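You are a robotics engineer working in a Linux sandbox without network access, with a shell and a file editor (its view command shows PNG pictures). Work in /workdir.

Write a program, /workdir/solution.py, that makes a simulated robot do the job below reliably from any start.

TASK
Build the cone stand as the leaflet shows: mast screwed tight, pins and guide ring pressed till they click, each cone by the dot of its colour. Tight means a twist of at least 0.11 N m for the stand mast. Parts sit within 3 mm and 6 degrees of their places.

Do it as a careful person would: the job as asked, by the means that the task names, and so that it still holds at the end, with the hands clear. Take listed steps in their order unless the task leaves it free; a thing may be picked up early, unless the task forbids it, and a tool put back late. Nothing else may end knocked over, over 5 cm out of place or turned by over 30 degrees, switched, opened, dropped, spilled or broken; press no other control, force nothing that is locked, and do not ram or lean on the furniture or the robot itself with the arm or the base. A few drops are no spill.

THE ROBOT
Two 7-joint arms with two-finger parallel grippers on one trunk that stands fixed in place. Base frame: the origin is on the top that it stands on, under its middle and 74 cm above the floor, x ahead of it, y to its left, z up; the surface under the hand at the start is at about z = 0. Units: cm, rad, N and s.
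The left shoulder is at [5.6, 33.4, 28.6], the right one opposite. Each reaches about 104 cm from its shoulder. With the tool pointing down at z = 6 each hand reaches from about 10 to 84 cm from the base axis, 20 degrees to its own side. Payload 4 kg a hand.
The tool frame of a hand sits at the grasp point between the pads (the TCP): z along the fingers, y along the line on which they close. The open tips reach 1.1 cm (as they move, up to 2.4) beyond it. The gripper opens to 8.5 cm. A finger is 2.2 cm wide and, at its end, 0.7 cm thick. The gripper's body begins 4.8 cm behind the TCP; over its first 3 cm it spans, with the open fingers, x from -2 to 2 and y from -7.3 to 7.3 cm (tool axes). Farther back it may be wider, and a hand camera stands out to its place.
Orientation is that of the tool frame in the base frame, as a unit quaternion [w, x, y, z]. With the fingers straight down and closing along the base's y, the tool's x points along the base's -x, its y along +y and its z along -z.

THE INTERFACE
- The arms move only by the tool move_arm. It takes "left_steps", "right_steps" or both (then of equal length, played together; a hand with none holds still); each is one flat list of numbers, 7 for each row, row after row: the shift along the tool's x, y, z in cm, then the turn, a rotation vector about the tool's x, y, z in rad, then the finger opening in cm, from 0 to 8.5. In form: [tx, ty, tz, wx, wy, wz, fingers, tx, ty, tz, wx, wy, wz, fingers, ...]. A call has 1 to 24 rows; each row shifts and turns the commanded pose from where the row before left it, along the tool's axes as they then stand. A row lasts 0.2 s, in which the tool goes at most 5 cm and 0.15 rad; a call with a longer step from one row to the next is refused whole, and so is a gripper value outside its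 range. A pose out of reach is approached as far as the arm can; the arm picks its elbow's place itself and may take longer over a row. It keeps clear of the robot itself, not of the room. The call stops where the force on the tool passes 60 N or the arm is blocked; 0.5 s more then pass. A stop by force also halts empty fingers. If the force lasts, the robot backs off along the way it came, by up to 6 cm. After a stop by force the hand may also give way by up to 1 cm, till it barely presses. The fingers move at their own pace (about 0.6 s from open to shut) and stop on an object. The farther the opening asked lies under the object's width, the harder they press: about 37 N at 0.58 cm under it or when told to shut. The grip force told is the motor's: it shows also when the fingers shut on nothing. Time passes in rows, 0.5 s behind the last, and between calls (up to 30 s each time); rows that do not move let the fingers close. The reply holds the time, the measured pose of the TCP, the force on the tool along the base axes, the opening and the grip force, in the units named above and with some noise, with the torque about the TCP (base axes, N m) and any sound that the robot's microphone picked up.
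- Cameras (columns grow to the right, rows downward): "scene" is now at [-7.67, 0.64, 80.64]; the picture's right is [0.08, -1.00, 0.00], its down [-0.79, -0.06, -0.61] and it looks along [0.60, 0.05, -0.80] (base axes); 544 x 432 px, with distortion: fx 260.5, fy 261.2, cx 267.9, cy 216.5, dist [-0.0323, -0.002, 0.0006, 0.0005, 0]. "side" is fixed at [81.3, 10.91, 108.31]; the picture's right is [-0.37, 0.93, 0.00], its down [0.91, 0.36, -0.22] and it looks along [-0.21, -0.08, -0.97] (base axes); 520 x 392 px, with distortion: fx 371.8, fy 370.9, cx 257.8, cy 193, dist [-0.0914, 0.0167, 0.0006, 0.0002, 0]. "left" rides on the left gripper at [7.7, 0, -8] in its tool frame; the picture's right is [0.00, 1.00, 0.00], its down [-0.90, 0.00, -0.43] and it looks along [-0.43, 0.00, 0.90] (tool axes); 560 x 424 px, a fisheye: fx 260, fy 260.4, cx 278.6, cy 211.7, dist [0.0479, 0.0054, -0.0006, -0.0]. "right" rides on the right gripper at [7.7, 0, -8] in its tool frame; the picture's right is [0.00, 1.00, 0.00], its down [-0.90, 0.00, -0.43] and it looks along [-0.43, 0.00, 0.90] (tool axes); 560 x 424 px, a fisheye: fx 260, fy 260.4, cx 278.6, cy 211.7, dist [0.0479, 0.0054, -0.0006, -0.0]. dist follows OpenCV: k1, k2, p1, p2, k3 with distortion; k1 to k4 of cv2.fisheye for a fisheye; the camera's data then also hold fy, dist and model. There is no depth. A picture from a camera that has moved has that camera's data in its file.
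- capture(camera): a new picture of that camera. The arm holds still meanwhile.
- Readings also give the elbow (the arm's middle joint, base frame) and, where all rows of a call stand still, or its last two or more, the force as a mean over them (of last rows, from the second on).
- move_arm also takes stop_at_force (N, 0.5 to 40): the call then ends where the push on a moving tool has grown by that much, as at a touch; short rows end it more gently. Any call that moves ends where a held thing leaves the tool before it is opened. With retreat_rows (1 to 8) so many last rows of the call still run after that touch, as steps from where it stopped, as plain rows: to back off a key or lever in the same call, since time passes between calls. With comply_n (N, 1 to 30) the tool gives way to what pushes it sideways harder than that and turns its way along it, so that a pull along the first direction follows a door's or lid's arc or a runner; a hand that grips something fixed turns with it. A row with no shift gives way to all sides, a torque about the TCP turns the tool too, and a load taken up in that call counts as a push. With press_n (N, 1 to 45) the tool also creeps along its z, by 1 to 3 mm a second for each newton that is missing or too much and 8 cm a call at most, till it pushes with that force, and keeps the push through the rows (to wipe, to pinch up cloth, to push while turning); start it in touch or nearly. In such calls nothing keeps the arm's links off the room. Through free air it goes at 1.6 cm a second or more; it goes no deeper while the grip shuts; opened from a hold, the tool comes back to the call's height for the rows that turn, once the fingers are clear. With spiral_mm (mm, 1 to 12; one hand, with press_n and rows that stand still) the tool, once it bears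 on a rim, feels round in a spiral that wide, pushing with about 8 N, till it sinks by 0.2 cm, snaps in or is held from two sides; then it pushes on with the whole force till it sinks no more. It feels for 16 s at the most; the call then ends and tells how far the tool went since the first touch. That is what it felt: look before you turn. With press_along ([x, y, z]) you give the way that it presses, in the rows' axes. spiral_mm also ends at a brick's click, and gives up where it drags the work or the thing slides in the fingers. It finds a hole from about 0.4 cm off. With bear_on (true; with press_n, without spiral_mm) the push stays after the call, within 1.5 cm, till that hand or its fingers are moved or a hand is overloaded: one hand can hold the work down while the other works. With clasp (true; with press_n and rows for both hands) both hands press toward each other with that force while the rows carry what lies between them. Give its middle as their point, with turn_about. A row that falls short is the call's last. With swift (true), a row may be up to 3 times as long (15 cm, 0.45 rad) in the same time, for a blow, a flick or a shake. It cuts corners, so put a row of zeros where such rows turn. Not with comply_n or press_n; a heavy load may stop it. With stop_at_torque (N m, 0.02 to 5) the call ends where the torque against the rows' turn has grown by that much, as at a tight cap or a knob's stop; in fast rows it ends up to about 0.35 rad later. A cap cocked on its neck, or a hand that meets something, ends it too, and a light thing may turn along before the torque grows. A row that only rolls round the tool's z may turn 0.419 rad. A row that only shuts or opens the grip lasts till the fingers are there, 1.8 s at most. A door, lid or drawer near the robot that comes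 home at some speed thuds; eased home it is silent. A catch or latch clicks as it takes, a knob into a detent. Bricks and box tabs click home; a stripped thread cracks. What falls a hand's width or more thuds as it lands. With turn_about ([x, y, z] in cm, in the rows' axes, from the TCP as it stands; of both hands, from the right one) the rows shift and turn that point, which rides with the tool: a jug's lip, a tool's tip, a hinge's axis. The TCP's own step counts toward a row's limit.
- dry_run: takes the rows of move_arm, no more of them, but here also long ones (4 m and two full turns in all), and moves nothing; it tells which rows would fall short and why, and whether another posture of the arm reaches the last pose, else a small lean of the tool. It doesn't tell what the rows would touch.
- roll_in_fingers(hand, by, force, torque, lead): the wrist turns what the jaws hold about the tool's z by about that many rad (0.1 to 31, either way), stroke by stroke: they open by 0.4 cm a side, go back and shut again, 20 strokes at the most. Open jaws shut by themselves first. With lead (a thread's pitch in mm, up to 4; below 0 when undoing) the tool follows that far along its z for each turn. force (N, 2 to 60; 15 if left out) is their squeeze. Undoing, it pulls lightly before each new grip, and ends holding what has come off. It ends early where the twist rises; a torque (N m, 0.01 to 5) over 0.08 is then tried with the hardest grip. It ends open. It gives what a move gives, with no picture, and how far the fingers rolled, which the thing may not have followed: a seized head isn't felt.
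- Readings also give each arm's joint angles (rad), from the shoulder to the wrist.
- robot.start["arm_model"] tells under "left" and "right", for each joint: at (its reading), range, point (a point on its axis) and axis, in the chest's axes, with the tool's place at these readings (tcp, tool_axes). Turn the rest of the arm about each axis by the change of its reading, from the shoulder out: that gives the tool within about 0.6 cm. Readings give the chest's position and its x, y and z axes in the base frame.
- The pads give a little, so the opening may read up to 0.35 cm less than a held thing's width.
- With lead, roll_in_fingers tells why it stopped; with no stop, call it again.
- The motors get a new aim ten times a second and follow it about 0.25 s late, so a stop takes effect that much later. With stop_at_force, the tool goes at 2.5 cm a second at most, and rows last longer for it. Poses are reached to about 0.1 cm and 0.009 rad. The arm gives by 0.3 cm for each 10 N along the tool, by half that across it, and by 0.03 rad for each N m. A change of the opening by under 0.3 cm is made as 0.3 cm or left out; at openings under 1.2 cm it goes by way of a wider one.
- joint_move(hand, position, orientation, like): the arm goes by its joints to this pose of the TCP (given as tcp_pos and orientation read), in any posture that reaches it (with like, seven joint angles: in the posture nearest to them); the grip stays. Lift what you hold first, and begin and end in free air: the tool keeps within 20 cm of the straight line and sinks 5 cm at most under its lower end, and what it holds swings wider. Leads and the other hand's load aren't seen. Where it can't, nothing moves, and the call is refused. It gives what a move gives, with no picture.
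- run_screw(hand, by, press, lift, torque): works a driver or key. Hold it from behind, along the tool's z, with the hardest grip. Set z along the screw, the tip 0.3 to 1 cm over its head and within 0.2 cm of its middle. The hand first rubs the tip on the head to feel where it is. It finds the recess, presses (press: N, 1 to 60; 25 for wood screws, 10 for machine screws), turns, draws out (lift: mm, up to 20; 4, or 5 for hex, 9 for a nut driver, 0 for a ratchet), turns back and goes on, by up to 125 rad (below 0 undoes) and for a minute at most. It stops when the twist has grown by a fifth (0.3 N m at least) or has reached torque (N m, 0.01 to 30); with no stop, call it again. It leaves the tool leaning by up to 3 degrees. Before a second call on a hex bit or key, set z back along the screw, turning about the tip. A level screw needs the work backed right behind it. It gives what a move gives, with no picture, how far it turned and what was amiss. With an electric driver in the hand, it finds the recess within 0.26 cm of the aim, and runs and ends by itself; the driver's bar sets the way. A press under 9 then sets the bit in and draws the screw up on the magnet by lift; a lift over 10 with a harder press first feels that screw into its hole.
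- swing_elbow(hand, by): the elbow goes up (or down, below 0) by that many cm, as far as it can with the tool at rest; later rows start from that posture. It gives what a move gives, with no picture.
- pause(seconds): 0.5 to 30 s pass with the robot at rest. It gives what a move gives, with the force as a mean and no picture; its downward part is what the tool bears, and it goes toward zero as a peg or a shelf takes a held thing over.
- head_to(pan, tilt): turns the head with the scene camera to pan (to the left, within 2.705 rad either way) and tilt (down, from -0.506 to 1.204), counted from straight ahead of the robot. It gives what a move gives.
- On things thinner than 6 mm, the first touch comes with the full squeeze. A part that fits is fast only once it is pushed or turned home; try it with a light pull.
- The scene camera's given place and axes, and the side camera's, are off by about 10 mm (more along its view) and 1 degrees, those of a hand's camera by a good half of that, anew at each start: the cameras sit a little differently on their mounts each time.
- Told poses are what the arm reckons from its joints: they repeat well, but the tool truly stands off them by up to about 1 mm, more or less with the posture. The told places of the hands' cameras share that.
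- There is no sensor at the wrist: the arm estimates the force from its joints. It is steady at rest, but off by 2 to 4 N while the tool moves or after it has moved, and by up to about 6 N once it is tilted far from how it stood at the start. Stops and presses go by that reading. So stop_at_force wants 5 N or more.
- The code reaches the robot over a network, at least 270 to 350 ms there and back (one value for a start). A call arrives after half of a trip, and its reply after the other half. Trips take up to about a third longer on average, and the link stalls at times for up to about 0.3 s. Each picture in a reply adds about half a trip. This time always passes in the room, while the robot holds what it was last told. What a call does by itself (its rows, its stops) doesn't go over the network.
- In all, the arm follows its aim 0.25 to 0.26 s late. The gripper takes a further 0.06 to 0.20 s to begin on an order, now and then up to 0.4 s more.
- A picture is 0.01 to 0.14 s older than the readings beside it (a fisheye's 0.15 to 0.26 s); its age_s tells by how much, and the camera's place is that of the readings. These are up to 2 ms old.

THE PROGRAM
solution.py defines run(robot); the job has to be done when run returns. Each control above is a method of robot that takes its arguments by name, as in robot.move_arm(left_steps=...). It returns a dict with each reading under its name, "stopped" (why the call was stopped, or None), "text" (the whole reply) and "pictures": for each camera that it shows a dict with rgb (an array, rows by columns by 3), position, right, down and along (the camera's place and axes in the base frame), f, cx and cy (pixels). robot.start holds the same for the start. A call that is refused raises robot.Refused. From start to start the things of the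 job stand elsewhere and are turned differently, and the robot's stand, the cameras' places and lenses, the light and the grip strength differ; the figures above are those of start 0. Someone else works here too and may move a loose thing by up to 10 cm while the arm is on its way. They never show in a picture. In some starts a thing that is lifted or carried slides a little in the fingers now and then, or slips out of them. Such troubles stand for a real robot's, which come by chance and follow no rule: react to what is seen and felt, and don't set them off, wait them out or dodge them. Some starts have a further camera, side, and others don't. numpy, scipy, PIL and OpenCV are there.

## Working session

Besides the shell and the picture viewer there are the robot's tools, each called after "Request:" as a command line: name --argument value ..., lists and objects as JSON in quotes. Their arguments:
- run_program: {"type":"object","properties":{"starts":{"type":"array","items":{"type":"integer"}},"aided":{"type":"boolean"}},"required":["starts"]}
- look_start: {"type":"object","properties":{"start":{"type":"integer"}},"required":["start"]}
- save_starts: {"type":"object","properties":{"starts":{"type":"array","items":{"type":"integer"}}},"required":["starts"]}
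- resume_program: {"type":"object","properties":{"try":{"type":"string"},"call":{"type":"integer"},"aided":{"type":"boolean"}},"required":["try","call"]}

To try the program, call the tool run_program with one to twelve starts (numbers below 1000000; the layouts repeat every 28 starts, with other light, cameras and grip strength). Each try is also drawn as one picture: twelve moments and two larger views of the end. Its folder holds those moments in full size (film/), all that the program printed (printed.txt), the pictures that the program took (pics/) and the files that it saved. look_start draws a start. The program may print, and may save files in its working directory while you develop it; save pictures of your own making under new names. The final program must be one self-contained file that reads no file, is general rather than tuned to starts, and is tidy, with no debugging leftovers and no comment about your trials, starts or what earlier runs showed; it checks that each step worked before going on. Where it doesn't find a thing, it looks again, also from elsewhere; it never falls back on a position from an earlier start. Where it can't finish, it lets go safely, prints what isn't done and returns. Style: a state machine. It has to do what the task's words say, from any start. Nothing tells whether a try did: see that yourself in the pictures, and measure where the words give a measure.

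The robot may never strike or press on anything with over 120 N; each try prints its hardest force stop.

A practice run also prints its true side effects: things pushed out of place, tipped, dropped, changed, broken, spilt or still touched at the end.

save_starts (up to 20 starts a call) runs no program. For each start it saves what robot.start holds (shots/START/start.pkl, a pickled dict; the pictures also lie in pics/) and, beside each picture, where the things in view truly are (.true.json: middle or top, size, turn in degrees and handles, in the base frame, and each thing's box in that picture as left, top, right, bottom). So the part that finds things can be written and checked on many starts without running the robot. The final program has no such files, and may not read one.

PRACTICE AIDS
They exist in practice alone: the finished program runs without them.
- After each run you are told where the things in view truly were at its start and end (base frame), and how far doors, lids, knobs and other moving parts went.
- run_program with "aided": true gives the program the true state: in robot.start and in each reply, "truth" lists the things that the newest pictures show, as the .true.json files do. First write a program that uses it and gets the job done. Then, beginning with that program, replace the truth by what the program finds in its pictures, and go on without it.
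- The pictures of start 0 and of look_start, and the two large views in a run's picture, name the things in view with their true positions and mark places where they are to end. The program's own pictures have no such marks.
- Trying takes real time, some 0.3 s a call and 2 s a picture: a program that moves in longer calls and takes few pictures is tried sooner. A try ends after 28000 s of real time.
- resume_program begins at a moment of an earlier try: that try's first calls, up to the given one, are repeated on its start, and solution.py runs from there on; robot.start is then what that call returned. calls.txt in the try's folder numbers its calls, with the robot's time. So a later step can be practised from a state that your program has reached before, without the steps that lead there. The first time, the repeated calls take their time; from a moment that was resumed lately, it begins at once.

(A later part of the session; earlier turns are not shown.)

Request:
run_program --starts '[28,29,30,31,36,45]' --aided true

```text
start 28: the program ran to its end; ended at 322 s after 198 calls; force stops 0; side effects: none; picture: runs/015_start28/film.png
truly, at the start (base frame, cm): cone stand base middle [60.1, 3.2, 1.7], turned 160.0 degrees; cone holder middle [60.1, -38.5, 2.6], turned 1.0 degrees; red rayon cone middle [49.3, -23.4, 5.5], turned 1.0 degrees; cone holder middle [63.2, -32.6, 2.6], turned -176.0 degrees; yellow rayon cone middle [49.6, -39.0, 5.5], turned 1.0 degrees; cone holder middle [55.1, -30.0, 2.6], turned 36.0 degrees; green rayon cone middle [49.2, -15.6, 5.5], turned 1.0 degrees; cone holder middle [58.5, -16.9, 2.6], turned 168.0 degrees; blue rayon cone middle [44.8, -30.7, 5.5], turned -144.0 degrees; spool pin middle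 [56.5, 42.5, 5.2], turned 0.0 degrees; spool pin middle [52.3, 42.5, 5.2], turned 0.0 degrees; spool pin middle [48.1, 42.5, 5.2], turned 0.0 degrees; spool pin middle [43.9, 42.5, 5.2], turned 0.0 degrees; stand mast middle [62.6, 31.1, 2.1], turned -180.0 degrees; guide ring middle [50.0, 27.5, 1.8], turned 0.0 degrees; cone tray middle [53.9, -27.2, 0.5], turned 91.0 degrees
truly, at the end (base frame, cm): cone stand base middle [60.1, 3.2, 1.7], turned 160.0 degrees; cone holder middle [60.1, -38.5, 2.6], turned 1.0 degrees; red rayon cone middle [49.3, -23.4, 5.5], turned 1.0 degrees; cone holder middle [63.2, -32.6, 2.6], turned -176.0 degrees; yellow rayon cone middle [49.6, -39.0, 5.5], turned 1.0 degrees; cone holder middle [55.1, -30.0, 2.6], turned 36.0 degrees; green rayon cone middle [49.2, -15.6, 5.5], turned 1.0 degrees; cone holder middle [58.5, -16.9, 2.6], turned 168.0 degrees; blue rayon cone middle [44.8, -30.7, 5.5], turned -144.0 degrees; spool pin middle [56.5, 42.5, 5.2], turned 0.0 degrees; spool pin middle [52.3, 42.5, 5.2], turned 0.0 degrees; spool pin middle [48.1, 42.5, 5.2], turned 0.0 degrees; spool pin middle [43.9, 42.5, 5.2], turned 0.0 degrees; stand mast middle [62.6, 31.1, 2.1], turned -180.0 degrees; guide ring middle [50.0, 27.5, 1.8], turned 0.0 degrees; pink daisy t-shirt middle [30.4, -51.3, 3.2], its own corners (two of the hem, then the upper outer ends) [[30.0, -43.4, 0.1], [30.8, -50.6, 0.1], [20.6, -56.2, 0.1], [38.1, -45.8, 0.1]], the middle of its top edge [28.2, -59.7, 0.5], 21% lying open
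49s [28] calibrate: the left camera does not make out the base
88s [52] calibrate: the left camera does not make out the base
126s [76] calibrate: the left camera does not make out the base
164s [100] calibrate: the left camera does not make out the base
202s [124] calibrate: the left camera does not make out the base
240s [148] calibrate: the left camera does not make out the base
278s [172] calibrate: the left camera does not make out the base
317s [196] calibrate: the left camera does not make out the base
322s [198] Not done: everything

start 29: the program ran to its end; ended at 959 s after 456 calls; force stops 0; side effects: none; picture: runs/015_start29/film.png
truly, at the start (base frame, cm): cone stand base middle [50.5, 2.4, 1.7], turned 84.0 degrees; cone holder middle [61.2, -38.6, 2.6], turned -79.0 degrees; red rayon cone middle [48.9, -21.8, 5.5], turned -1.0 degrees; cone holder middle [59.2, -29.7, 2.6], turned -1.0 degrees; yellow rayon cone middle [48.5, -37.4, 5.5], turned -1.0 degrees; cone holder middle [54.9, -20.7, 2.6], turned -2.0 degrees; green rayon cone middle [50.1, -12.6, 5.5], turned 59.0 degrees; cone holder middle [59.5, -14.5, 2.6], turned -1.0 degrees; blue rayon cone middle [48.7, -29.6, 5.5], turned -1.0 degrees; spool pin middle [56.0, 42.8, 5.2], turned 1.0 degrees; spool pin middle [51.8, 42.7, 5.2], turned 1.0 degrees; spool pin middle [47.6, 42.7, 5.2], turned 1.0 degrees; spool pin middle [43.4, 42.6, 5.2], turned 1.0 degrees; stand mast middle [62.2, 31.4, 2.1], turned -179.0 degrees; guide ring middle [48.8, 28.3, 1.8], turned 178.0 degrees; cone tray middle [53.3, -25.8, 0.5], turned 89.0 degrees
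truly, at the end (base frame, cm): cone stand base middle [50.4, 2.5, 1.7], turned 83.0 degrees; cone holder middle [56.0, 6.8, 4.2], turned 54.0 degrees; red rayon cone middle [54.6, -3.1, 7.4], turned -98.0 degrees; cone holder middle [54.7, -3.1, 4.2], turned 12.0 degrees; yellow rayon cone middle [56.0, 6.7, 7.4], turned 172.0 degrees; cone holder middle [44.9, -1.9, 4.2], turned 155.0 degrees; green rayon cone middle [46.0, 7.9, 7.4], turned -142.0 degrees; cone holder middle [46.0, 8.0, 4.2], turned 62.0 degrees; blue rayon cone middle [45.0, -2.0, 7.4], turned 173.0 degrees; spool pin middle [44.9, -1.9, 5.0], turned -6.0 degrees; spool pin middle [46.0, 8.1, 5.0], turned 84.0 degrees; spool pin middle [56.0, 6.9, 5.0], turned -6.0 degrees; spool pin middle [54.8, -3.0, 5.0], turned 24.0 degrees; stand mast middle [50.4, 2.5, 12.9], turned -17.0 degrees; guide ring middle [50.4, 2.5, 23.6], turned 174.0 degrees; pink daisy t-shirt middle [30.4, -51.3, 3.2], its own corners (two of the hem, then the upper outer ends) [[30.0, -43.4, 0.1], [30.8, -50.6, 0.1], [20.6, -56.2, 0.1], [38.1, -45.8, 0.1]], the middle of its top edge [28.2, -59.7, 0.5], 21% lying open
959s [456] The cone stand is built.

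start 30: the program ran to its end; ended at 1002 s after 475 calls; force stops 0; side effects: none; picture: runs/015_start30/film.png
truly, at the start (base frame, cm): cone stand base middle [51.1, -4.7, 1.7], turned 89.0 degrees; cone holder middle [60.8, -44.8, 2.6], turned -86.0 degrees; red rayon cone middle [45.7, -27.4, 5.5], turned -175.0 degrees; cone holder middle [59.6, -36.0, 2.6], turned 2.0 degrees; yellow rayon cone middle [48.7, -45.8, 5.5], turned -65.0 degrees; cone holder middle [62.1, -29.1, 2.6], turned -123.0 degrees; green rayon cone middle [48.6, -19.7, 5.5], turned -77.0 degrees; cone holder middle [57.0, -19.8, 2.6], turned 12.0 degrees; blue rayon cone middle [49.1, -36.5, 5.5], turned 2.0 degrees; spool pin middle [55.6, 36.4, 5.2], turned -8.0 degrees; spool pin middle [51.5, 37.0, 5.2], turned -8.0 degrees; spool pin middle [47.3, 37.6, 5.2], turned -8.0 degrees; spool pin middle [43.2, 38.2, 5.2], turned -8.0 degrees; stand mast middle [59.9, 24.2, 2.1], turned 172.0 degrees; guide ring middle [47.0, 22.5, 1.8], turned -8.0 degrees; stand parts tray middle [51.1, 26.4, 1.0], turned 82.0 degrees
truly, at the end (base frame, cm): cone stand base middle [51.0, -4.6, 1.7], turned 89.0 degrees; cone holder middle [55.9, -9.8, 4.2], turned -46.0 degrees; red rayon cone middle [55.8, -9.8, 7.4], turned 109.0 degrees; cone holder middle [46.0, -9.5, 4.2], turned -65.0 degrees; yellow rayon cone middle [56.2, 0.1, 7.4], turned 38.0 degrees; cone holder middle [56.2, 0.2, 4.2], turned -113.0 degrees; green rayon cone middle [46.1, 0.5, 7.4], turned 87.0 degrees; cone holder middle [46.1, 0.5, 4.2], turned 67.0 degrees; blue rayon cone middle [46.1, -9.6, 7.4], turned -164.0 degrees; spool pin middle [55.9, -9.7, 5.0], turned 9.0 degrees;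 spool pin middle [56.1, 0.3, 5.0], turned 9.0 degrees; spool pin middle [45.9, -9.5, 5.0], turned -83.0 degrees; spool pin middle [46.1, 0.5, 5.0], turned 153.0 degrees; stand mast middle [51.0, -4.6, 12.9], turned -25.0 degrees; guide ring middle [51.0, -4.6, 23.6], turned 88.0 degrees; pink daisy t-shirt middle [30.4, -56.3, 3.2], its own corners (two of the hem, then the upper outer ends) [[30.0, -48.4, 0.1], [30.8, -55.6, 0.1], [20.6, -61.2, 0.1], [38.1, -50.8, 0.1]], the middle of its top edge [28.2, -64.7, 0.5], 21% lying open
462s [199] insert: the pin does not go in
1002s [475] The cone stand is built.

start 31: the program ran to its end; ended at 1071 s after 476 calls; force stops 0; side effects: none; picture: runs/015_start31/film.png
truly, at the start (base frame, cm): cone stand base middle [59.5, -5.6, 1.7], turned -89.0 degrees; cone holder middle [55.1, -45.7, 2.6], turned -60.0 degrees; red rayon cone middle [52.9, -30.5, 5.5], turned 177.0 degrees; cone holder middle [58.5, -39.2, 2.6], turned -8.0 degrees; yellow rayon cone middle [47.0, -45.5, 5.5], turned -8.0 degrees; cone holder middle [59.5, -31.6, 2.6], turned -8.0 degrees; green rayon cone middle [50.2, -22.3, 5.5], turned -8.0 degrees; cone holder middle [58.7, -23.2, 2.6], turned 178.0 degrees; blue rayon cone middle [50.3, -37.4, 5.5], turned 88.0 degrees; spool pin middle [56.6, 33.3, 5.2], turned -3.0 degrees; spool pin middle [52.4, 33.5, 5.2], turned -3.0 degrees; spool pin middle [48.2, 33.7, 5.2], turned -3.0 degrees; spool pin middle [44.0, 33.9, 5.2], turned -3.0 degrees; stand mast middle [62.1, 21.6, 2.1], turned 177.0 degrees; guide ring middle [49.3, 18.6, 1.8], turned -3.0 degrees; stand parts tray middle [53.1, 22.9, 1.0], turned 87.0 degrees
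truly, at the end (base frame, cm): cone stand base middle [59.4, -5.5, 1.7], turned -89.0 degrees; cone holder middle [64.4, -0.4, 4.2], turned 31.0 degrees; red rayon cone middle [54.3, -0.8, 7.4], turned -2.0 degrees; cone holder middle [54.6, -10.7, 4.2], turned -52.0 degrees; yellow rayon cone middle [54.6, -10.7, 7.4], turned -171.0 degrees; cone holder middle [54.3, -0.7, 4.2], turned 69.0 degrees; green rayon cone middle [64.5, -10.4, 7.5], turned -22.0 degrees; cone holder middle [64.6, -10.4, 4.3], turned 149.0 degrees; blue rayon cone middle [64.4, -0.4, 7.4], turned -165.0 degrees; spool pin middle [54.5, -10.6, 5.0], turned -122.0 degrees; spool pin middle [64.3, -0.4, 5.0], turned -3.0 degrees; spool pin middle [54.3, -0.6, 5.0], turned 178.0 degrees; spool pin middle [64.5, -10.4, 5.1], turned 29.0 degrees; stand mast middle [59.4, -5.5, 12.9], turned -22.0 degrees; guide ring middle [59.4, -5.5, 23.6], turned -89.0 degrees; pink daisy t-shirt middle [30.4, -61.3, 3.2], its own corners (two of the hem, then the upper outer ends) [[30.0, -53.4, 0.1], [30.8, -60.6, 0.1], [20.6, -66.2, 0.1], [38.1, -55.8, 0.1]], the middle of its top edge [28.2, -69.7, 0.5], 21% lying open
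455s [181] insert: the pin does not go in
1071s [476] The cone stand is built.

start 36: the program ran to its end; ended at 1021 s after 484 calls; force stops 0; side effects: none; picture: runs/015_start36/film.png
truly, at the start (base frame, cm): cone stand base middle [49.1, -2.2, 1.7], turned 33.0 degrees; cone holder middle [22.9, -37.4, 2.6], turned -16.0 degrees; red rayon cone middle [25.5, -16.0, 5.5], turned -45.0 degrees; cone holder middle [27.4, -28.9, 2.6], turned -45.0 degrees; yellow rayon cone middle [16.2, -30.5, 5.5], turned 67.0 degrees; cone holder middle [30.9, -22.7, 2.6], turned 8.0 degrees; green rayon cone middle [31.0, -10.5, 5.5], turned -45.0 degrees; cone holder middle [37.4, -16.3, 2.6], turned -18.0 degrees; blue rayon cone middle [18.9, -18.6, 5.5], turned -128.0 degrees; spool pin middle [78.9, 24.4, 5.2], turned -50.0 degrees; spool pin middle [76.2, 27.7, 5.2], turned -50.0 degrees; spool pin middle [73.5, 30.9, 5.2], turned -50.0 degrees; spool pin middle [70.8, 34.1, 5.2], turned -50.0 degrees; stand mast middle [74.1, 12.5, 2.1], turned 130.0 degrees; guide ring middle [64.7, 21.5, 1.8], turned -121.0 degrees; cone stand leaflet middle [32.3, 30.7, 13.3], turned 36.0 degrees
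truly, at the end (base frame, cm): cone stand base middle [49.1, -2.2, 1.7], turned 32.0 degrees; cone holder middle [42.2, -0.6, 4.2], turned 91.0 degrees; red rayon cone middle [47.5, -8.9, 7.4], turned -28.0 degrees; cone holder middle [47.5, -9.1, 4.2], turned 31.0 degrees; yellow rayon cone middle [55.9, -3.9, 7.4], turned 84.0 degrees; cone holder middle [50.6, 4.7, 4.2], turned 131.0 degrees; green rayon cone middle [50.6, 4.6, 7.4], turned 122.0 degrees; cone holder middle [55.9, -3.8, 4.2], turned 2.0 degrees; blue rayon cone middle [42.2, -0.6, 7.4], turned -111.0 degrees; spool pin middle [42.2, -0.7, 5.0], turned -95.0 degrees; spool pin middle [47.5, -9.1, 5.0], turned 43.0 degrees; spool pin middle [50.6, 4.7, 5.0], turned -137.0 degrees; spool pin middle [56.0, -3.8, 5.0], turned 26.0 degrees; stand mast middle [49.1, -2.2, 12.9], turned 10.0 degrees; guide ring middle [49.1, -2.2, 23.6], turned -148.0 degrees; cone stand leaflet middle [32.3, 30.7, 13.3], turned 36.0 degrees
465s [199] insert: the pin does not go in
531s [234] insert: the pin does not go in
603s [271] insert: the pin does not go in
1020s [484] The cone stand is built.

start 45: the program ran to its end; ended at 745 s after 328 calls; force stops 0; side effects: none; picture: runs/015_start45/film.png
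truly, at the start (base frame, cm): cone stand base middle [49.7, -1.9, 1.7], turned 44.0 degrees; cone holder middle [22.8, -33.8, 2.6], turned 65.0 degrees; red rayon cone middle [25.8, -14.2, 5.5], turned -46.0 degrees; cone holder middle [27.6, -27.1, 2.6], turned -46.0 degrees; yellow rayon cone middle [11.9, -22.6, 5.5], turned 27.0 degrees; cone holder middle [33.0, -21.8, 2.6], turned -46.0 degrees; green rayon cone middle [30.6, -9.2, 5.5], turned 14.0 degrees; cone holder middle [38.5, -16.5, 2.6], turned -46.0 degrees; blue rayon cone middle [21.3, -19.8, 5.5], turned -151.0 degrees; spool pin middle [76.8, 25.7, 5.2], turned -42.0 degrees; spool pin middle [73.7, 28.5, 5.2], turned -42.0 degrees; spool pin middle [70.6, 31.4, 5.2], turned -42.0 degrees; spool pin middle [67.5, 34.2, 5.2], turned -42.0 degrees; stand mast middle [73.7, 13.2, 2.1], turned 138.0 degrees; guide ring middle [60.0, 19.2, 1.8], turned -174.0 degrees; cone tray middle [26.1, -20.1, 0.5], turned 44.0 degrees
truly, at the end (base frame, cm): cone stand base middle [45.3, 75.1, 1.7], turned 15.0 degrees; cone holder middle [22.8, -33.8, 2.6], turned 65.0 degrees; red rayon cone middle [25.8, -14.2, 5.5], turned -46.0 degrees; cone holder middle [27.6, -27.1, 2.6], turned -46.0 degrees; yellow rayon cone middle [11.9, -22.6, 5.5], turned 27.0 degrees; cone holder middle [33.0, -21.8, 2.6], turned -46.0 degrees; green rayon cone middle [30.6, -9.2, 5.5], turned 14.0 degrees; cone holder middle [38.5, -16.5, 2.6], turned -46.0 degrees; blue rayon cone middle [21.3, -19.8, 5.5], turned -151.0 degrees; spool pin middle [76.8, 25.7, 5.2], turned -42.0 degrees; spool pin middle [75.6, 18.3, 1.1], turned 96.0 degrees; spool pin middle [41.8, 69.0, 5.0], turned -160.0 degrees; spool pin middle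 [51.5, 71.6, 5.0], turned 20.0 degrees; stand mast middle [45.3, 75.1, 12.9], turned -25.0 degrees; guide ring middle [60.0, 19.2, 1.8], turned -174.0 degrees
535s heard snap in insert
546s [231] click: the pin does not click
549s [235] examine: the base is not where it was
594s [255] examine: the base is not where it was
599s heard pop in relocate
614s heard thud in relocate
636s [276] relocate: the base is not to be seen
684s [300] examine: the base is not where it was
726s [320] carry: the pin can't be brought to its place in this grasp
726s [320] carry: the pin can't be brought to its place in this grasp
726s [320] carry: the pin can't be brought to its place in this grasp
744s [328] Not done: pin, pin, holder, holder, holder, holder, green cone, blue cone, red cone, yellow cone, guide ring
```

```bash
cd /workdir; ls runs | tail -8; head -c 14000 runs/015_start29/dev.txt
```

```text
014_start5
014_start51
015_start28
015_start29
015_start30
015_start31
015_start36
015_start45
    20s [10] cpu  0.8 overlook base [51.0, 0.25, 0.0] 82.5 leaflet [19.5, -4.5, 0.0] 96
    79s [48] cpu  3.8 calibrate base [50.55, 2.43, 0.0] 83.6 leaflet [19.0, -1.5, 0.0] 97
   132s [92] cpu 14.5 survey 14: red  [48.9, -21.7, 5.6] | yell [48.5, -37.4, 5.6] | gree [50.2, -12.5, 5.5] | blue [48.7, -29.6, 5.6] | guid [48.8, 28.3, 1.7] | mast [62.2, 31.5, 2.0]L | pin [56.0, 42.8, 5.1] | pin [51.8, 42.7, 5.2] | pin [43.5, 42.7, 5.2] | pin [47.6, 42.7, 5.2] | hold [54.9, -20.7, 2.6] | hold [61.2, -38.6, 2.6] | hold [59.5, -14.5, 2.6] | hold [59.2, -29.7, 2.5]
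   132s [92] cpu  0.1 choose mast at [62.22, 31.54, 2.04] left cost 0.2 lean 90 -> [50.55, 2.43, 2.3]
      fit fit_resting mast x1 share 0.86 moved [0.05, 0.0, 0.01] [-0.0, -0.0, 0.0] ERR [0.07, 0.14, -0.05] tilt 90/90
      fit fit_resting mast x1 share 0.86 moved [0.31, 0.0, 0.01] [-0.0, -0.0, 0.8] ERR [0.07, 0.14, -0.05] tilt 90/90
      fit fit_resting mast x1 share 0.85 moved [-0.21, -0.0, 0.01] [-0.0, -0.0, -0.8] ERR [0.07, 0.14, -0.05] tilt 90/90
      fit fit_resting mast x1 share 0.87 moved [0.57, 0.0, 0.01] [-0.0, -0.0, 1.6] ERR [0.07, 0.14, -0.05] tilt 90/90
      fit fit_resting mast x1 share 0.87 moved [-0.47, -0.01, 0.01] [-0.0, -0.0, -1.6] ERR [0.07, 0.14, -0.05] tilt 90/90
   150s [95] cpu  0.3 approach [62.27, 31.54, 2.05]
   160s [100] cpu  0.0 grasp op 1.56 in hand [-10.25, -0.04, 1.43] axis [1.0, 0.004, 0.001] base [50.55, 2.43, 0.0] 83.6
      fit fit_load mast x2 share 0.78 moved [-0.01, -0.1, -0.09] [-0.2, 0.0, 0.0] ERR [-0.0, -0.15, -0.03] tilt 45/45
      fit fit_load mast x2 share 0.68 moved [-0.06, 0.02, -0.01] [-0.1, 0.2, 0.2] ERR [-0.07, -0.13, -0.01] tilt 44/45
   184s [114] cpu  0.6 hand_over op 2.16 in hand [0.02, -0.05, 18.73] axis [0.003, 0.003, -1.0] base [50.55, 2.43, 0.0] 83.6
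   197s [119] cpu  0.1 carry 
      fit fit_load mast x1 share 0.90 moved [-0.13, 0.14, -0.0] [0.4, 0.4, 0.0] ERR [0.03, -0.01, 0.03] tilt 0/0
      fit fit_load mast x2 share 0.93 moved [-0.09, 0.11, -0.04] [0.3, 0.3, 0.0] ERR [0.06, -0.03, 0.0] tilt 0/0
   202s [123] cpu  0.6 examine op 2.16 in hand [0.16, -0.02, 18.76] axis [-0.005, 0.002, -1.0] base [50.57, 2.42, 0.0] 83.6
      [126]  {'stop_at_force': 6} touch  
   213s [128] cpu  0.1 steady 
      [129]     at [0.04, -0.05, 4.15] ax [0.002, 0.005] F [-1.0, 0.9, -0.1] op 2.16
   215s [129] cpu  0.0 align 
      [130]  {'stop_at_force': 6} touch  at [-0.03, -0.07, 2.82] ax [0.001, 0.003] F [0.4, 0.5, 0.2] op 2.16
   217s [130] cpu  0.0 insert 
      [131]  {'press_n': 8, 'stop_at_torque': 0.22}   at [0.03, 0.06, 2.76] ax [-0.002, -0.0] F [-2.6, 0.5, 7.6] op 2.16
   225s [132] cpu  0.0 start_thread 
      [136] roll_in_fingers    rolled 6.493
      [139] roll_in_fingers    rolled 6.493
      [142] roll_in_fingers    rolled 6.493
      [148] roll_in_fingers  the twist at the wrist rose to the torque asked for  rolled 2.164
      [151] roll_in_fingers  the twist at the wrist rose to the torque asked for  rolled 0.017
   370s [151] cpu  0.9 tighten base [50.52, 2.42, 0.0] 83.4
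   375s [154] cpu  0.0 release 
      fit check_seat mast x1 share 0.93 moved [-0.0, 0.01, 0.0] [0.1, -0.1, 0.0] ERR [-0.03, -0.0, 0.0] tilt 0/0
   375s [155] cpu  0.2 verify base [50.5, 2.41, 0.0] 83.4
   375s [155] cpu  1.5 choose pin at [47.64, 42.7, 5.19] left cost 1.7 lean 0 -> [56.04, 6.8, 0.6]
      fit fit_resting pin x1 share 0.97 moved [0.01, -0.03, 0.0] [0.0, -0.0, -0.0] ERR [-0.04, -0.02, -0.01] tilt 0/0
   385s [160] cpu  0.3 approach [47.66, 42.68, 5.19]
   394s [164] cpu  0.0 grasp op 0.81 in hand [0.02, 0.01, 4.49] axis [-0.0, -0.002, -1.0] base [50.5, 2.41, 0.0] 83.4
   398s [166] cpu  0.1 carry 
      fit fit_load pin x1 share 0.00 moved [0.0, 0.0, 0.0] [-0.0, 0.0, 0.0] ERR [0.07, 0.04, -0.02] tilt 0/0
      fit fit_load pin x2 share 1.00 moved [-0.04, -0.01, 0.0] [-0.1, 0.0, 0.0] ERR [0.03, 0.04, -0.01] tilt 1/0
   404s [170] cpu  0.5 examine op 0.81 in hand [-0.03, 0.02, 4.49] axis [0.0, -0.003, -1.0] base [50.53, 2.42, 0.0] 83.5
      [171]     at [-0.01, 0.02, 2.48] ax [-0.001, 0.001] F [1.3, 1.0, -0.8] op 0.81
   405s [171] cpu  0.0 align 
      [172]  {'stop_at_force': 6} touch  at [-0.05, -0.03, 1.44] ax [-0.001, 0.003] F [2.2, 0.0, -0.4] op 0.81
      [173]  {'press_n': 12}   at [-0.04, 0.02, 1.12] ax [-0.003, 0.001] F [-1.7, 2.1, 11.6] op 0.81
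      [174]  {'stop_at_force': 6} touch  at [0.0, 0.05, 0.99] ax [-0.003, 0.001] F [1.1, 1.1, 0.1] op 0.81
   411s [174] cpu  0.0 insert 
      [175]  {'press_n': 16}   at [0.0, 0.05, 0.99] ax [-0.005, -0.001] F [-3.8, 4.2, 15.3] op 0.81
      [176]  {'press_n': 24}  snap at [0.02, 0.03, 0.58] ax [-0.003, 0.001] F [-7.2, 5.9, 24.2] op 0.81
   415s [176] cpu  0.0 click 
   419s [178] cpu  0.0 release 
      fit check_seat pin x1 share 1.00 moved [-0.02, 0.0, -0.02] [0.6, 1.1, -0.0] ERR [-0.01, 0.01, -0.02] tilt 1/1
   419s [179] cpu  0.2 verify base [50.51, 2.43, 0.0] 83.8
   419s [179] cpu  0.7 choose pin at [43.45, 42.65, 5.16] left cost 1.3 lean 0 -> [54.94, -3.09, 0.6]
      fit fit_resting pin x1 share 1.00 moved [-0.03, 0.01, 0.0] [0.0, -0.0, -0.0] ERR [0.02, 0.06, -0.04] tilt 0/0
   428s [184] cpu  0.3 approach [43.42, 42.66, 5.16]
   438s [189] cpu  0.0 grasp op 0.81 in hand [0.05, 0.02, 4.45] axis [-0.005, -0.005, -1.0] base [50.51, 2.43, 0.0] 83.8
   446s [192] cpu  1.2 carry 
      fit fit_load pin x1 share 0.00 moved [0.0, 0.0, 0.0] [0.0, -0.0, 0.0] ERR [-0.01, 0.01, -0.04] tilt 0/0
      fit fit_load pin x2 share 1.00 moved [0.02, -0.01, 0.04] [-0.1, -0.5, -0.0] ERR [-0.02, 0.01, 0.01] tilt 0/0
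   459s [197] cpu  2.5 examine op 0.81 in hand [0.07, 0.02, 4.4] axis [-0.014, -0.005, -1.0] base [50.48, 2.43, 0.0] 83.8
      [198]     at [0.02, -0.03, 2.45] ax [0.002, 0.007] F [-1.2, 0.9, 0.4] op 0.81
   461s [198] cpu  0.0 align 
      [199]  {'stop_at_force': 6} touch  at [-0.06, -0.04, 1.45] ax [0.002, 0.007] F [-1.5, 0.6, 0.3] op 0.81
      [200]  {'press_n': 12}   at [-0.02, -0.02, 1.12] ax [-0.0, 0.005] F [-4.5, 3.5, 11.3] op 0.81
      [201]  {'stop_at_force': 6} touch  at [-0.04, 0.04, 1.02] ax [0.002, 0.005] F [-1.9, 1.4, 0.1] op 0.81
   466s [201] cpu  0.0 insert 
      [202]  {'press_n': 16}   at [-0.04, 0.04, 1.02] ax [-0.0, 0.005] F [-6.7, 5.2, 15.8] op 0.81
      [203]  {'press_n': 24}  snap at [-0.01, 0.02, 0.62] ax [-0.0, 0.005] F [-10.7, 8.3, 23.4] op 0.81
   470s [203] cpu  0.0 click 
   474s [205] cpu  0.0 release 
      fit check_seat pin x1 share 1.00 moved [-0.01, 0.0, -0.01] [0.5, 0.6, -0.0] ERR [0.01, -0.01, -0.01] tilt 1/1
   474s [206] cpu  0.2 verify base [50.46, 2.46, 0.0] 83.6
   474s [206] cpu  1.1 choose pin at [51.84, 42.75, 5.16] left cost 1.9 lean 0 -> [46.05, 7.98, 0.6]
      fit fit_resting pin x1 share 1.00 moved [0.02, -0.03, -0.0] [0.0, 0.0, 0.0] ERR [0.06, 0.02, -0.04] tilt 0/0
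   493s [212] cpu  3.3 approach [51.86, 42.72, 5.16]
   504s [218] cpu  0.0 grasp op 0.81 in hand [0.01, 0.03, 4.42] axis [0.004, -0.008, -1.0] base [50.46, 2.46, 0.0] 83.6
   509s [220] cpu  0.1 carry 
      fit fit_load pin x1 share 0.00 moved [0.0, 0.0, 0.0] [-0.0, -0.0, 0.0] ERR [-0.04, 0.06, 0.01] tilt 0/0
      fit fit_load pin x2 share 0.79 moved [-0.01, -0.08, -0.04] [-0.2, 0.0, 0.0] ERR [-0.05, -0.01, -0.03] tilt 0/0
   514s [224] cpu  0.3 examine op 0.81 in hand [-0.07, 0.03, 4.47] axis [0.007, -0.008, -1.0] base [50.49, 2.48, 0.0] 83.6
      [225]     at [-0.02, 0.06, 2.5] ax [-0.001, -0.001] F [-1.2, 1.3, -0.1] op 0.81
      [226]     at [-0.03, -0.08, 2.47] ax [-0.001, -0.001] F [-1.1, 1.6, -0.3] op 0.81
      [227]     at [-0.03, 0.02, 2.48] ax [-0.001, 0.002] F [-1.1, 1.5, -0.5] op 0.81
   518s [227] cpu  0.0 align 
      [228]  {'stop_at_force': 6} touch  at [-0.04, 0.04, 1.02] ax [-0.001, -0.001] F [-0.6, -0.1, -2.2] op 0.81
   520s [228] cpu  0.0 insert 
      [229]  {'press_n': 16}  snap at [-0.06, 0.05, 0.53] ax [-0.001, -0.001] F [-3.7, 2.5, 13.5] op 0.81
   522s [229] cpu  0.0 click 
   526s [231] cpu  0.0 release 
      fit check_seat pin x1 share 0.95 moved [-0.01, -0.03, -0.01] [-1.1, 0.8, -0.0] ERR [0.0, 0.11, -0.02] tilt 1/1
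   526s [232] cpu  0.1 verify base [50.47, 2.52, 0.0] 83.6
   526s [232] cpu  0.3 choose pin at [56.02, 42.77, 5.1] left cost 1.3 lean 0 -> [44.94, -1.89, 0.6]
      fit fit_resting pin x1 share 1.00 moved [-0.01, 0.07, 0.0] [-0.0, -0.0, -0.0] ERR [0.01, 0.04, -0.09] tilt 0/0
   538s [238] cpu  0.2 approach [56.01, 42.84, 5.11]
   548s [243] cpu  0.0 grasp op 0.81 in hand [-0.05, 0.02, 4.38] axis [0.001, -0.004, -1.0] base [50.47, 2.52, 0.0] 83.6
   555s [245] cpu  0.8 carry 
      fit fit_load pin x1 share 0.00 moved [0.0, 0.0, 0.0] [-0.0, -0.0, -0.0] ERR [0.04, 0.03, -0.05] tilt 0/0
      fit fit_load pin x2 share 1.00 moved [-0.0, -0.0, 0.04] [-0.3, 0.1, 0.0] ERR [0.04, 0.06, -0.01] tilt 0/0
   569s [250] cpu  6.0 examine op 0.81 in hand [-0.05, 0.02, 4.34] axis [-0.004, -0.005, -1.0] base [50.42, 2.55, 0.0] 83.6
      [251]     at [0.05, -0.01, 2.48] ax [-0.005, 0.003] F [0.5, 0.1, -1.0] op 0.81
   571s [251] cpu  0.0 align 
      [252]  {'stop_at_force': 6} touch  at [-0.05, -0.04, 1.64] ax [-0.002, 0.003] F [1.1, 0.8, -2.0] op 0.81
      [253]  {'stop_at_force': 8} touch  at [0.0, 0.02, 1.09] ax [-0.002, 0.003] F [1.5, 1.1, -1.7] op 0.81
   575s [253] cpu  0.0 insert 
      [254]  {'press_n': 16}   at [-0.04, -0.02, 0.9] ax [-0.006, 0.005] F [-2.4, 5.4, 15.4] op 0.81
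      [255]  {'press_n': 24}  snap at [0.0, -0.02, 0.51] ax [-0.003, 0.002] F [-5.3, 8.8, 24.8] op 0.81
   579s [255] cpu  0.0 click 
   583s [257] cpu  0.0 release 
      fit check_seat pin x1 share 1.00 moved [0.01, -0.01, -0.01] [0.3, -0.3, 0.0] ERR [-0.05, 0.02, -0.01] tilt 0/0
   583s [258] cpu  0.1 verify base [50.39, 2.55, 0.0] 83.5
   583s [258] cpu  0.8 choose holder at [61.22, -38.56, 2.57] right cost 0.8 lean 0 -> [55.93, 6.95, 2.1]
      fit fit_resting holder x1 share 0.76 moved [0.02, 0.03, -0.0] [0.0, 0.0, 0.0] ERR [0.05, 0.08, -0.03] tilt 0/0
   601s [265] cpu  1.0 approach [61.25, -38.52, 2.57]
   610s [270] cpu  0.0 grasp op 2.16 in hand [-0.01, -0.01, 4.23] axis [0.001, 0.002, -1.0] base [50.39, 2.55, 0.0] 83.5
   617s [273] cpu  0.7 carry 
      fit fit_load holder x1 share 0.70 moved [0.02, 0.01, -0.02] [-0.1, -0.1, -0.0] ERR [0.02, -0.02, -0.01] tilt 0/0
   617s [274] cpu  0.1 examine op 2.16 in hand [0.01, 0.01, 4.25] axis [0.002, -0.0, -1.0] base [50.39, 2.5, 0.0] 83.5
      [275]     at [-0.01, 0.08, 10.18] ax [-0.002, -0.004] F [-0.9, 0.4, 0.1] op 2.16
      [276]     at [0.0, -0.07, 10.16] ax [0.001, -0.004] F [-1.4, 0.5, 0.0] op 2.16
      [277]     at [0.0, -0.06, 10.17] ax [0.001, -0.004] F [-1.5, 0.3, 0.1] op 2.16
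      [278]     at [-0.01, 0.05, 10.17] ax [0.001, -0.004] F [-0.6, 0.4, 0.7] op 2.16
   622s [278] cpu  0.0 align 
      [279]  {'stop_at_force': 6}   at [-0.01, 0.05, 2.49] ax [0.001, -0.004] F [-1.0, -0.1, -0.6] op 2.16
      [280]  {'stop_at_force': 6}   at [0.01, 0.02, 2.07] ax [0.001, -0.004] F [-1.9, -0.5, 3.8] op 2.16
   629s [280] cpu  0.0 insert 
   632s [282] cpu  0.0 release 
      fit check_seat holder x1 share 0.91 moved [-0.04, 0.05, -0.01] [-0.1, 0.3, -0.0] ERR [0.02, 0.04, -0.01] tilt 0/0
   632s [283] cpu  0.2 verify base [50.41, 2.49, 0.0] 83.4
   632s [283] cpu  0.6 choose holder at [59.2, -29.73, 2.52] right cost 0.5 lean 0 -> [54.8, -3.05, 2.1]
      fit fit_resting holder x1 share 0.82 moved [-0.0, 0.05, -0.0] [0.0, 0.0, 0.0] ERR [-0.0, 0.02, -0.08] tilt 0/0
   639s [286] cpu  0.9 approach [59.2, -29.68, 2.52]
   648s [291] cpu  0.0 grasp op 2.25 in hand [-0.03, 0.01, 4.3] axis [-0.0, -0.002, -1.0] base [50.41, 2.49, 0.0] 83.4
   652s [293] cpu  0.1 carry 
      fit fit_load holder x1 share 0.87 moved [-0.01, -0.02, 0.01] [-0.1, 0.1, 0.0] ERR [-0.06, 0.06, -0.09] tilt 0/0
   652s [294] cpu  0.2 examine op 2.25 in hand [-0.04, 0.02, 4.29] axis [0.001, -0.004, -1.0] base [50.4, 2.54, 0.0] 83.5
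      [295]     at [-0.06, 0.07, 10.11] ax [0.002, 0.001] F [-0.6, 1.2, -1.4] op 2.25
      [296]     at [0.03, 0.01, 10.12] ax [0.002, -0.001] F [0.0, 0.5, 1.1] op 2.25
   655s [296] cpu  0.0 align 
      [297]  {'stop_at_force': 6}   at [0.01, -0.01, 2.49] ax [0.004, -0.001] F [-1.2, 2.1, 0.2] op 2.16
      [298]  {'stop_at_force': 6} touch  at [0.02, -0.03, 2.1] ax [0.002, 0.001] F [-2.8, 0.1, 0.5] op 2.16
   662s [298] cpu  0.0 insert 
   665s [300] cpu  0.0 release 
      fit check_seat holder x1 share 0.79 moved [0.08, 0.05, -0.03] [-0.2, 0.5, 0.0] ERR [0.0, 0.02, -0.03] tilt 0/0
   665s [301] cpu  0.1 verify base [50.41, 2.5, 0.0] 83.4
   665s [301] cpu  0.4 choose holder at [59.52, -14.49, 2.56] right cost 0.7 lean 0 -> [46.01, 8.04, 2.1]
      fit fit_resting holder x1 share 0.85 moved [-0.02, 0.02, -0.0] [-0.0, 0.0, -0.0] ERR [-0.0, 0.03, -0.05] tilt 0/0
   669s [304] cpu  0.3 approach [59.5, -14.47, 2.55]
   678s [310] cpu  0.0 grasp op 2.25 in hand [-0.04, 0.01, 4.21] axis [0.002, -0.002, -1.0] base [50.41, 2.5, 0.0] 83.4
   684s [312] cpu  0.6 carry 
      fit fit_load holder x1 share 0.70 moved [0.01, -0.03, -0.0] [-0.2, -0.1, 0.0] ERR [0.02, -0.03, -0.02] tilt 0/0
   684s [313] cpu  0.1 examine op 2.25 in hand [-0.07, 0.02, 4.21] axis [0.005, -0.004, -1.0] base [50.35, 2.58, 0.0] 83.4
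      [314]     at [-0.01, -0.1, 10.08] ax [0.008, -0.002] F [-0.8, 0.7, 0.0] op 2.25
      [315]     at [-0.04, 0.01, 10.09] ax [0.008, -0.002] F [-1.8, 1.2, 0.6] op 2.25
   686s [315] cpu  0.0 align 
      [316]  {'stop_at_force': 6}   at [-0.02, -0.02, 2.41] ax [0.008, -0.002] F [-0.7, -0.5, -0.1] op 2.19
      [317]  {'stop_at_force': 6}   at [-0.02, -0.02, 2.1] ax [0.008, 0.001] F [-0.8, -1.0, 4.5] op 2.19
   693s [317] cpu  0.0 insert 
   697s [319] cpu  0.0 release 
      fit check_seat holder x1 share 0.92 moved [-0.05, 0.07, -0.02] [-0.3, 0.2, -0.0] ERR [-0.02, 0.04, -0.02] tilt 0/0
   697s [320] cpu  0.1 verify base [50.43, 2.53, 0.0] 83.5
   697s [320] cpu  0.4 choose holder at [54.89, -20.7, 2.57] right cost 2.0 lean 14 -> [44.9, -1.88, 2.1]
      fit fit_resting holder x1 share 0.79 mo
```

View /workdir/runs/015_start29/film.png

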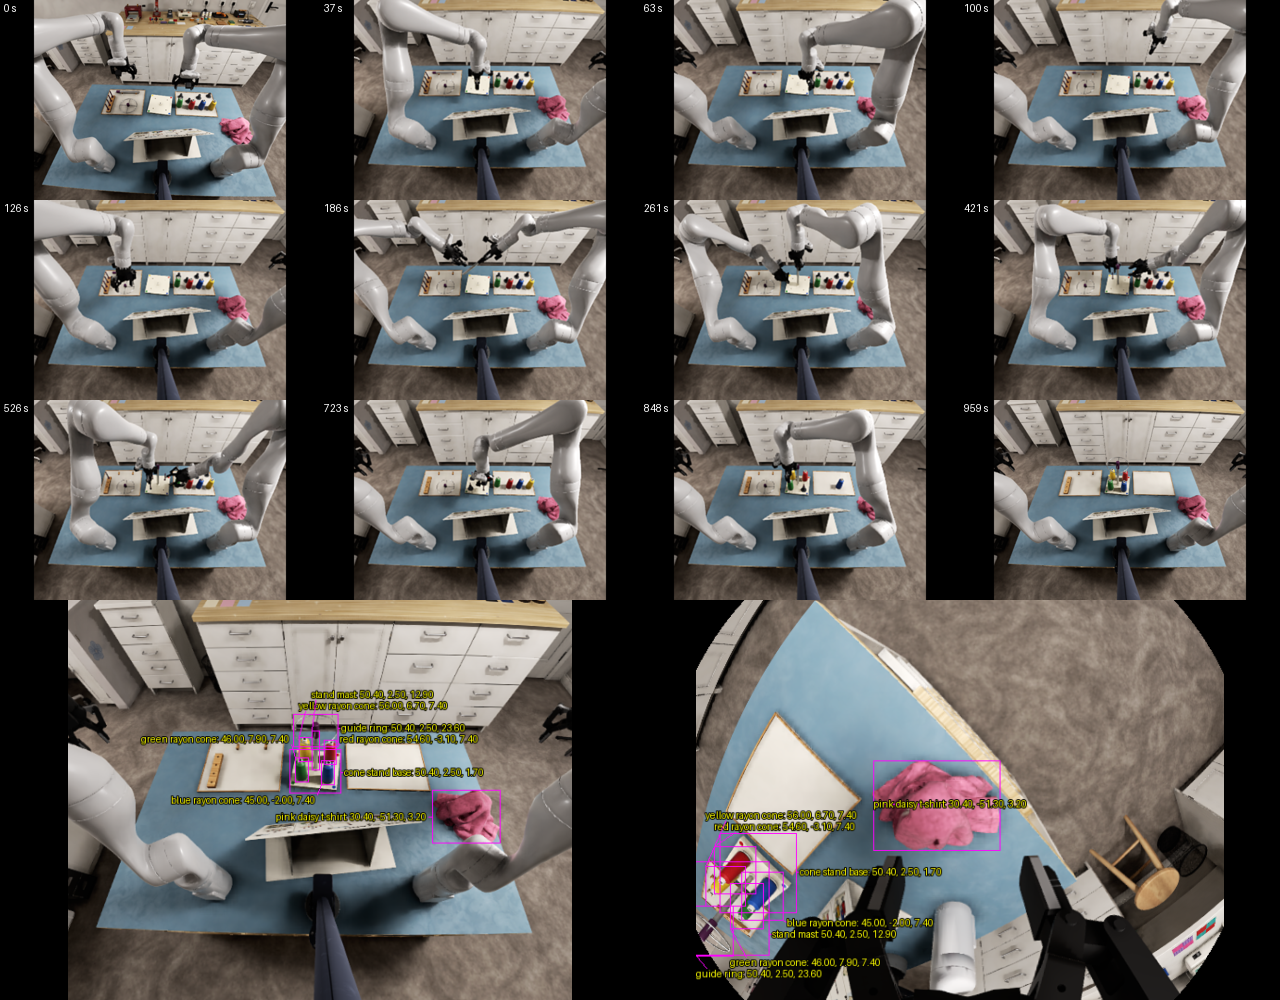

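```bash
cd /workdir; tail -c +14000 runs/015_start29/dev.txt | awk '/choose/{n++} n>=4' | cut -c1-220
```

```text
   848s [398] cpu  0.3 choose blue cone at [48.73, -29.6, 5.57] right cost 0.6 lean 0 -> [44.85, -1.88, 2.4]
      fit fit_resting blue cone x1 share 0.55 moved [-0.04, 0.05, -0.0] [-0.0, 0.0, -0.0] ERR [-0.01, 0.05, 0.06] tilt 0/0
   857s [402] cpu  0.6 approach [48.69, -29.55, 5.56]
   866s [406] cpu  0.0 grasp op 3.81 in hand [0.05, -0.02, 8.79] axis [0.0, 0.003, -1.0] base [50.39, 2.52, 0.0] 83.5
   873s [409] cpu  0.1 carry 
      fit base_in mast x1 share 0.87 moved [0.08, -0.03, 0.0] [-0.0, 0.0, -0.0] ERR [0.08, -0.01, 0.0] tilt 0/0
      fit fit_load blue cone x1 share 0.54 moved [-0.07, 0.15, 0.01] [0.9, 0.4, 0.0] ERR [-0.11, 0.01, 0.06] tilt 1/0
   873s [410] cpu  0.2 examine op 3.81 in hand [0.19, -0.11, 8.78] axis [-0.015, 0.011, -1.0] base [50.47, 2.49, 0.0] 83.5
      [411]     at [0.08, 0.02, 10.08] ax [-0.007, 0.003] F [-0.6, -0.2, 0.9] op 3.81
      [412]     at [-0.04, 0.05, 10.07] ax [-0.007, 0.001] F [0.1, -0.5, 0.1] op 3.81
   876s [412] cpu  0.0 align 
      [413]  {'stop_at_force': 6}   at [-0.09, 0.03, 2.49] ax [-0.002, -0.003] F [-1.9, 1.9, 0.8] op 3.81
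      [414]  {'stop_at_force': 6} touch  at [-0.07, 0.07, 2.45] ax [-0.004, -0.008] F [-0.6, 0.9, 1.3] op 3.81
   882s [414] cpu  0.0 insert 
   886s [416] cpu  0.0 release 
      fit base_in mast x1 share 0.93 moved [0.02, -0.03, 0.01] [-0.0, 0.0, -0.0] ERR [0.1, -0.03, 0.01] tilt 0/0
      fit check_seat blue cone x1 share 0.69 moved [-0.12, 0.04, 0.02] [1.0, 1.0, 0.0] ERR [-0.08, 0.02, 0.01] tilt 1/0
   886s [417] cpu  0.2 verify base [50.49, 2.47, 0.0] 83.5
   886s [417] cpu  0.0 choose guide ring at [48.8, 28.34, 1.7] left cost 0.0 lean 0 -> [50.49, 2.47, 22.2]
      fit fit_resting guide ring x1 share 0.94 moved [-0.0, 0.02, 0.0] [-0.0, -0.0, 0.4] ERR [0.0, 0.06, -0.09] tilt 0/0
   898s [422] cpu  0.1 approach [48.8, 28.36, 1.71]
   906s [428] cpu  0.0 grasp op 2.19 in hand [-0.03, 0.0, 3.11] axis [0.004, -0.001, -1.0] base [50.49, 2.47, 0.0] 83.5
   911s [430] cpu  0.5 carry 
      fit base_in mast x1 share 0.83 moved [-0.01, 0.06, 0.0] [-0.0, -0.0, -0.0] ERR [0.02, 0.12, 0.0] tilt 0/0
      fit fit_load guide ring x1 share 0.91 moved [-0.03, 0.02, -0.0] [0.2, 0.2, 0.2] ERR [-0.02, 0.03, -0.06] tilt 1/0
   911s [431] cpu  0.2 examine op 2.19 in hand [-0.04, 0.03, 3.12] axis [0.007, -0.005, -1.0] base [50.42, 2.62, 0.0] 83.5
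      [432]     at [0.05, -0.03, 24.25] ax [0.001, 0.002] F [-0.2, 0.0, -2.3] op 2.19
   913s [432] cpu  0.0 align 
      [433]  {'stop_at_force': 6} touch  at [-0.0, 0.06, 22.28] ax [0.003, 0.0] F [0.3, 2.4, 0.7] op 2.19
   916s [433] cpu  0.0 insert 
      [434]  {'press_n': 16}   at [-0.03, -0.08, 22.23] ax [0.004, 0.007] F [-2.3, 3.6, 15.9] op 2.19
      [435]  {'press_n': 24}   at [-0.07, -0.09, 22.18] ax [0.005, 0.012] F [-4.8, 6.0, 23.0] op 2.19
      [436]  {'press_n': 31}  snap at [-0.09, -0.03, 21.96] ax [0.008, 0.012] F [-6.2, 7.7, 29.7] op 2.19
   922s [436] cpu  0.0 click 
   926s [438] cpu  0.0 release 
      fit check_seat guide ring x1 share 0.85 moved [-0.01, 0.05, 0.01] [0.2, -0.1, 0.2] ERR [0.02, 0.09, -0.04] tilt 0/0
   926s [439] cpu  0.2 verify base [50.43, 2.55, 0.0] 83.6
   926s [439] cpu  0.0 choose guide ring at [48.8, 28.36, 1.71] left cost 0.0 lean 0 -> [50.43, 2.55, 22.2]
      fit check_seat mast x4 share 0.88 moved [-0.01, 0.01, 0.1] [0.2, 0.1, 0.0] ERR [0.04, 0.02, 0.1] tilt 0/0
      fit check_seat yellow cone x4 share 0.81 moved [0.04, -0.36, 0.07] [-1.0, 0.3, -0.0] ERR [0.03, -0.01, 0.07] tilt 1/0
      fit check_seat red cone x4 share 0.80 moved [0.03, -0.01, 0.04] [0.4, -1.6, -0.0] ERR [0.12, 0.07, 0.04] tilt 2/0
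      fit check_seat green cone x4 share 0.77 moved [0.14, -0.4, 0.04] [-1.9, -1.0, -0.0] ERR [0.07, -0.06, 0.04] tilt 2/0
      fit check_seat blue cone x4 share 0.74 moved [0.14, -0.22, 0.05] [-0.6, -0.5, -0.0] ERR [0.01, -0.03, 0.05] tilt 1/0
      fit check_seat guide ring x4 share 0.86 moved [-0.0, -0.03, -0.03] [0.0, 0.2, 0.1] ERR [0.04, 0.02, -0.08] tilt 0/0
   950s [453] cpu  1.5 inspect 
!! The cone stand is built.
   959s [456] cpu  0.0 finish 
```

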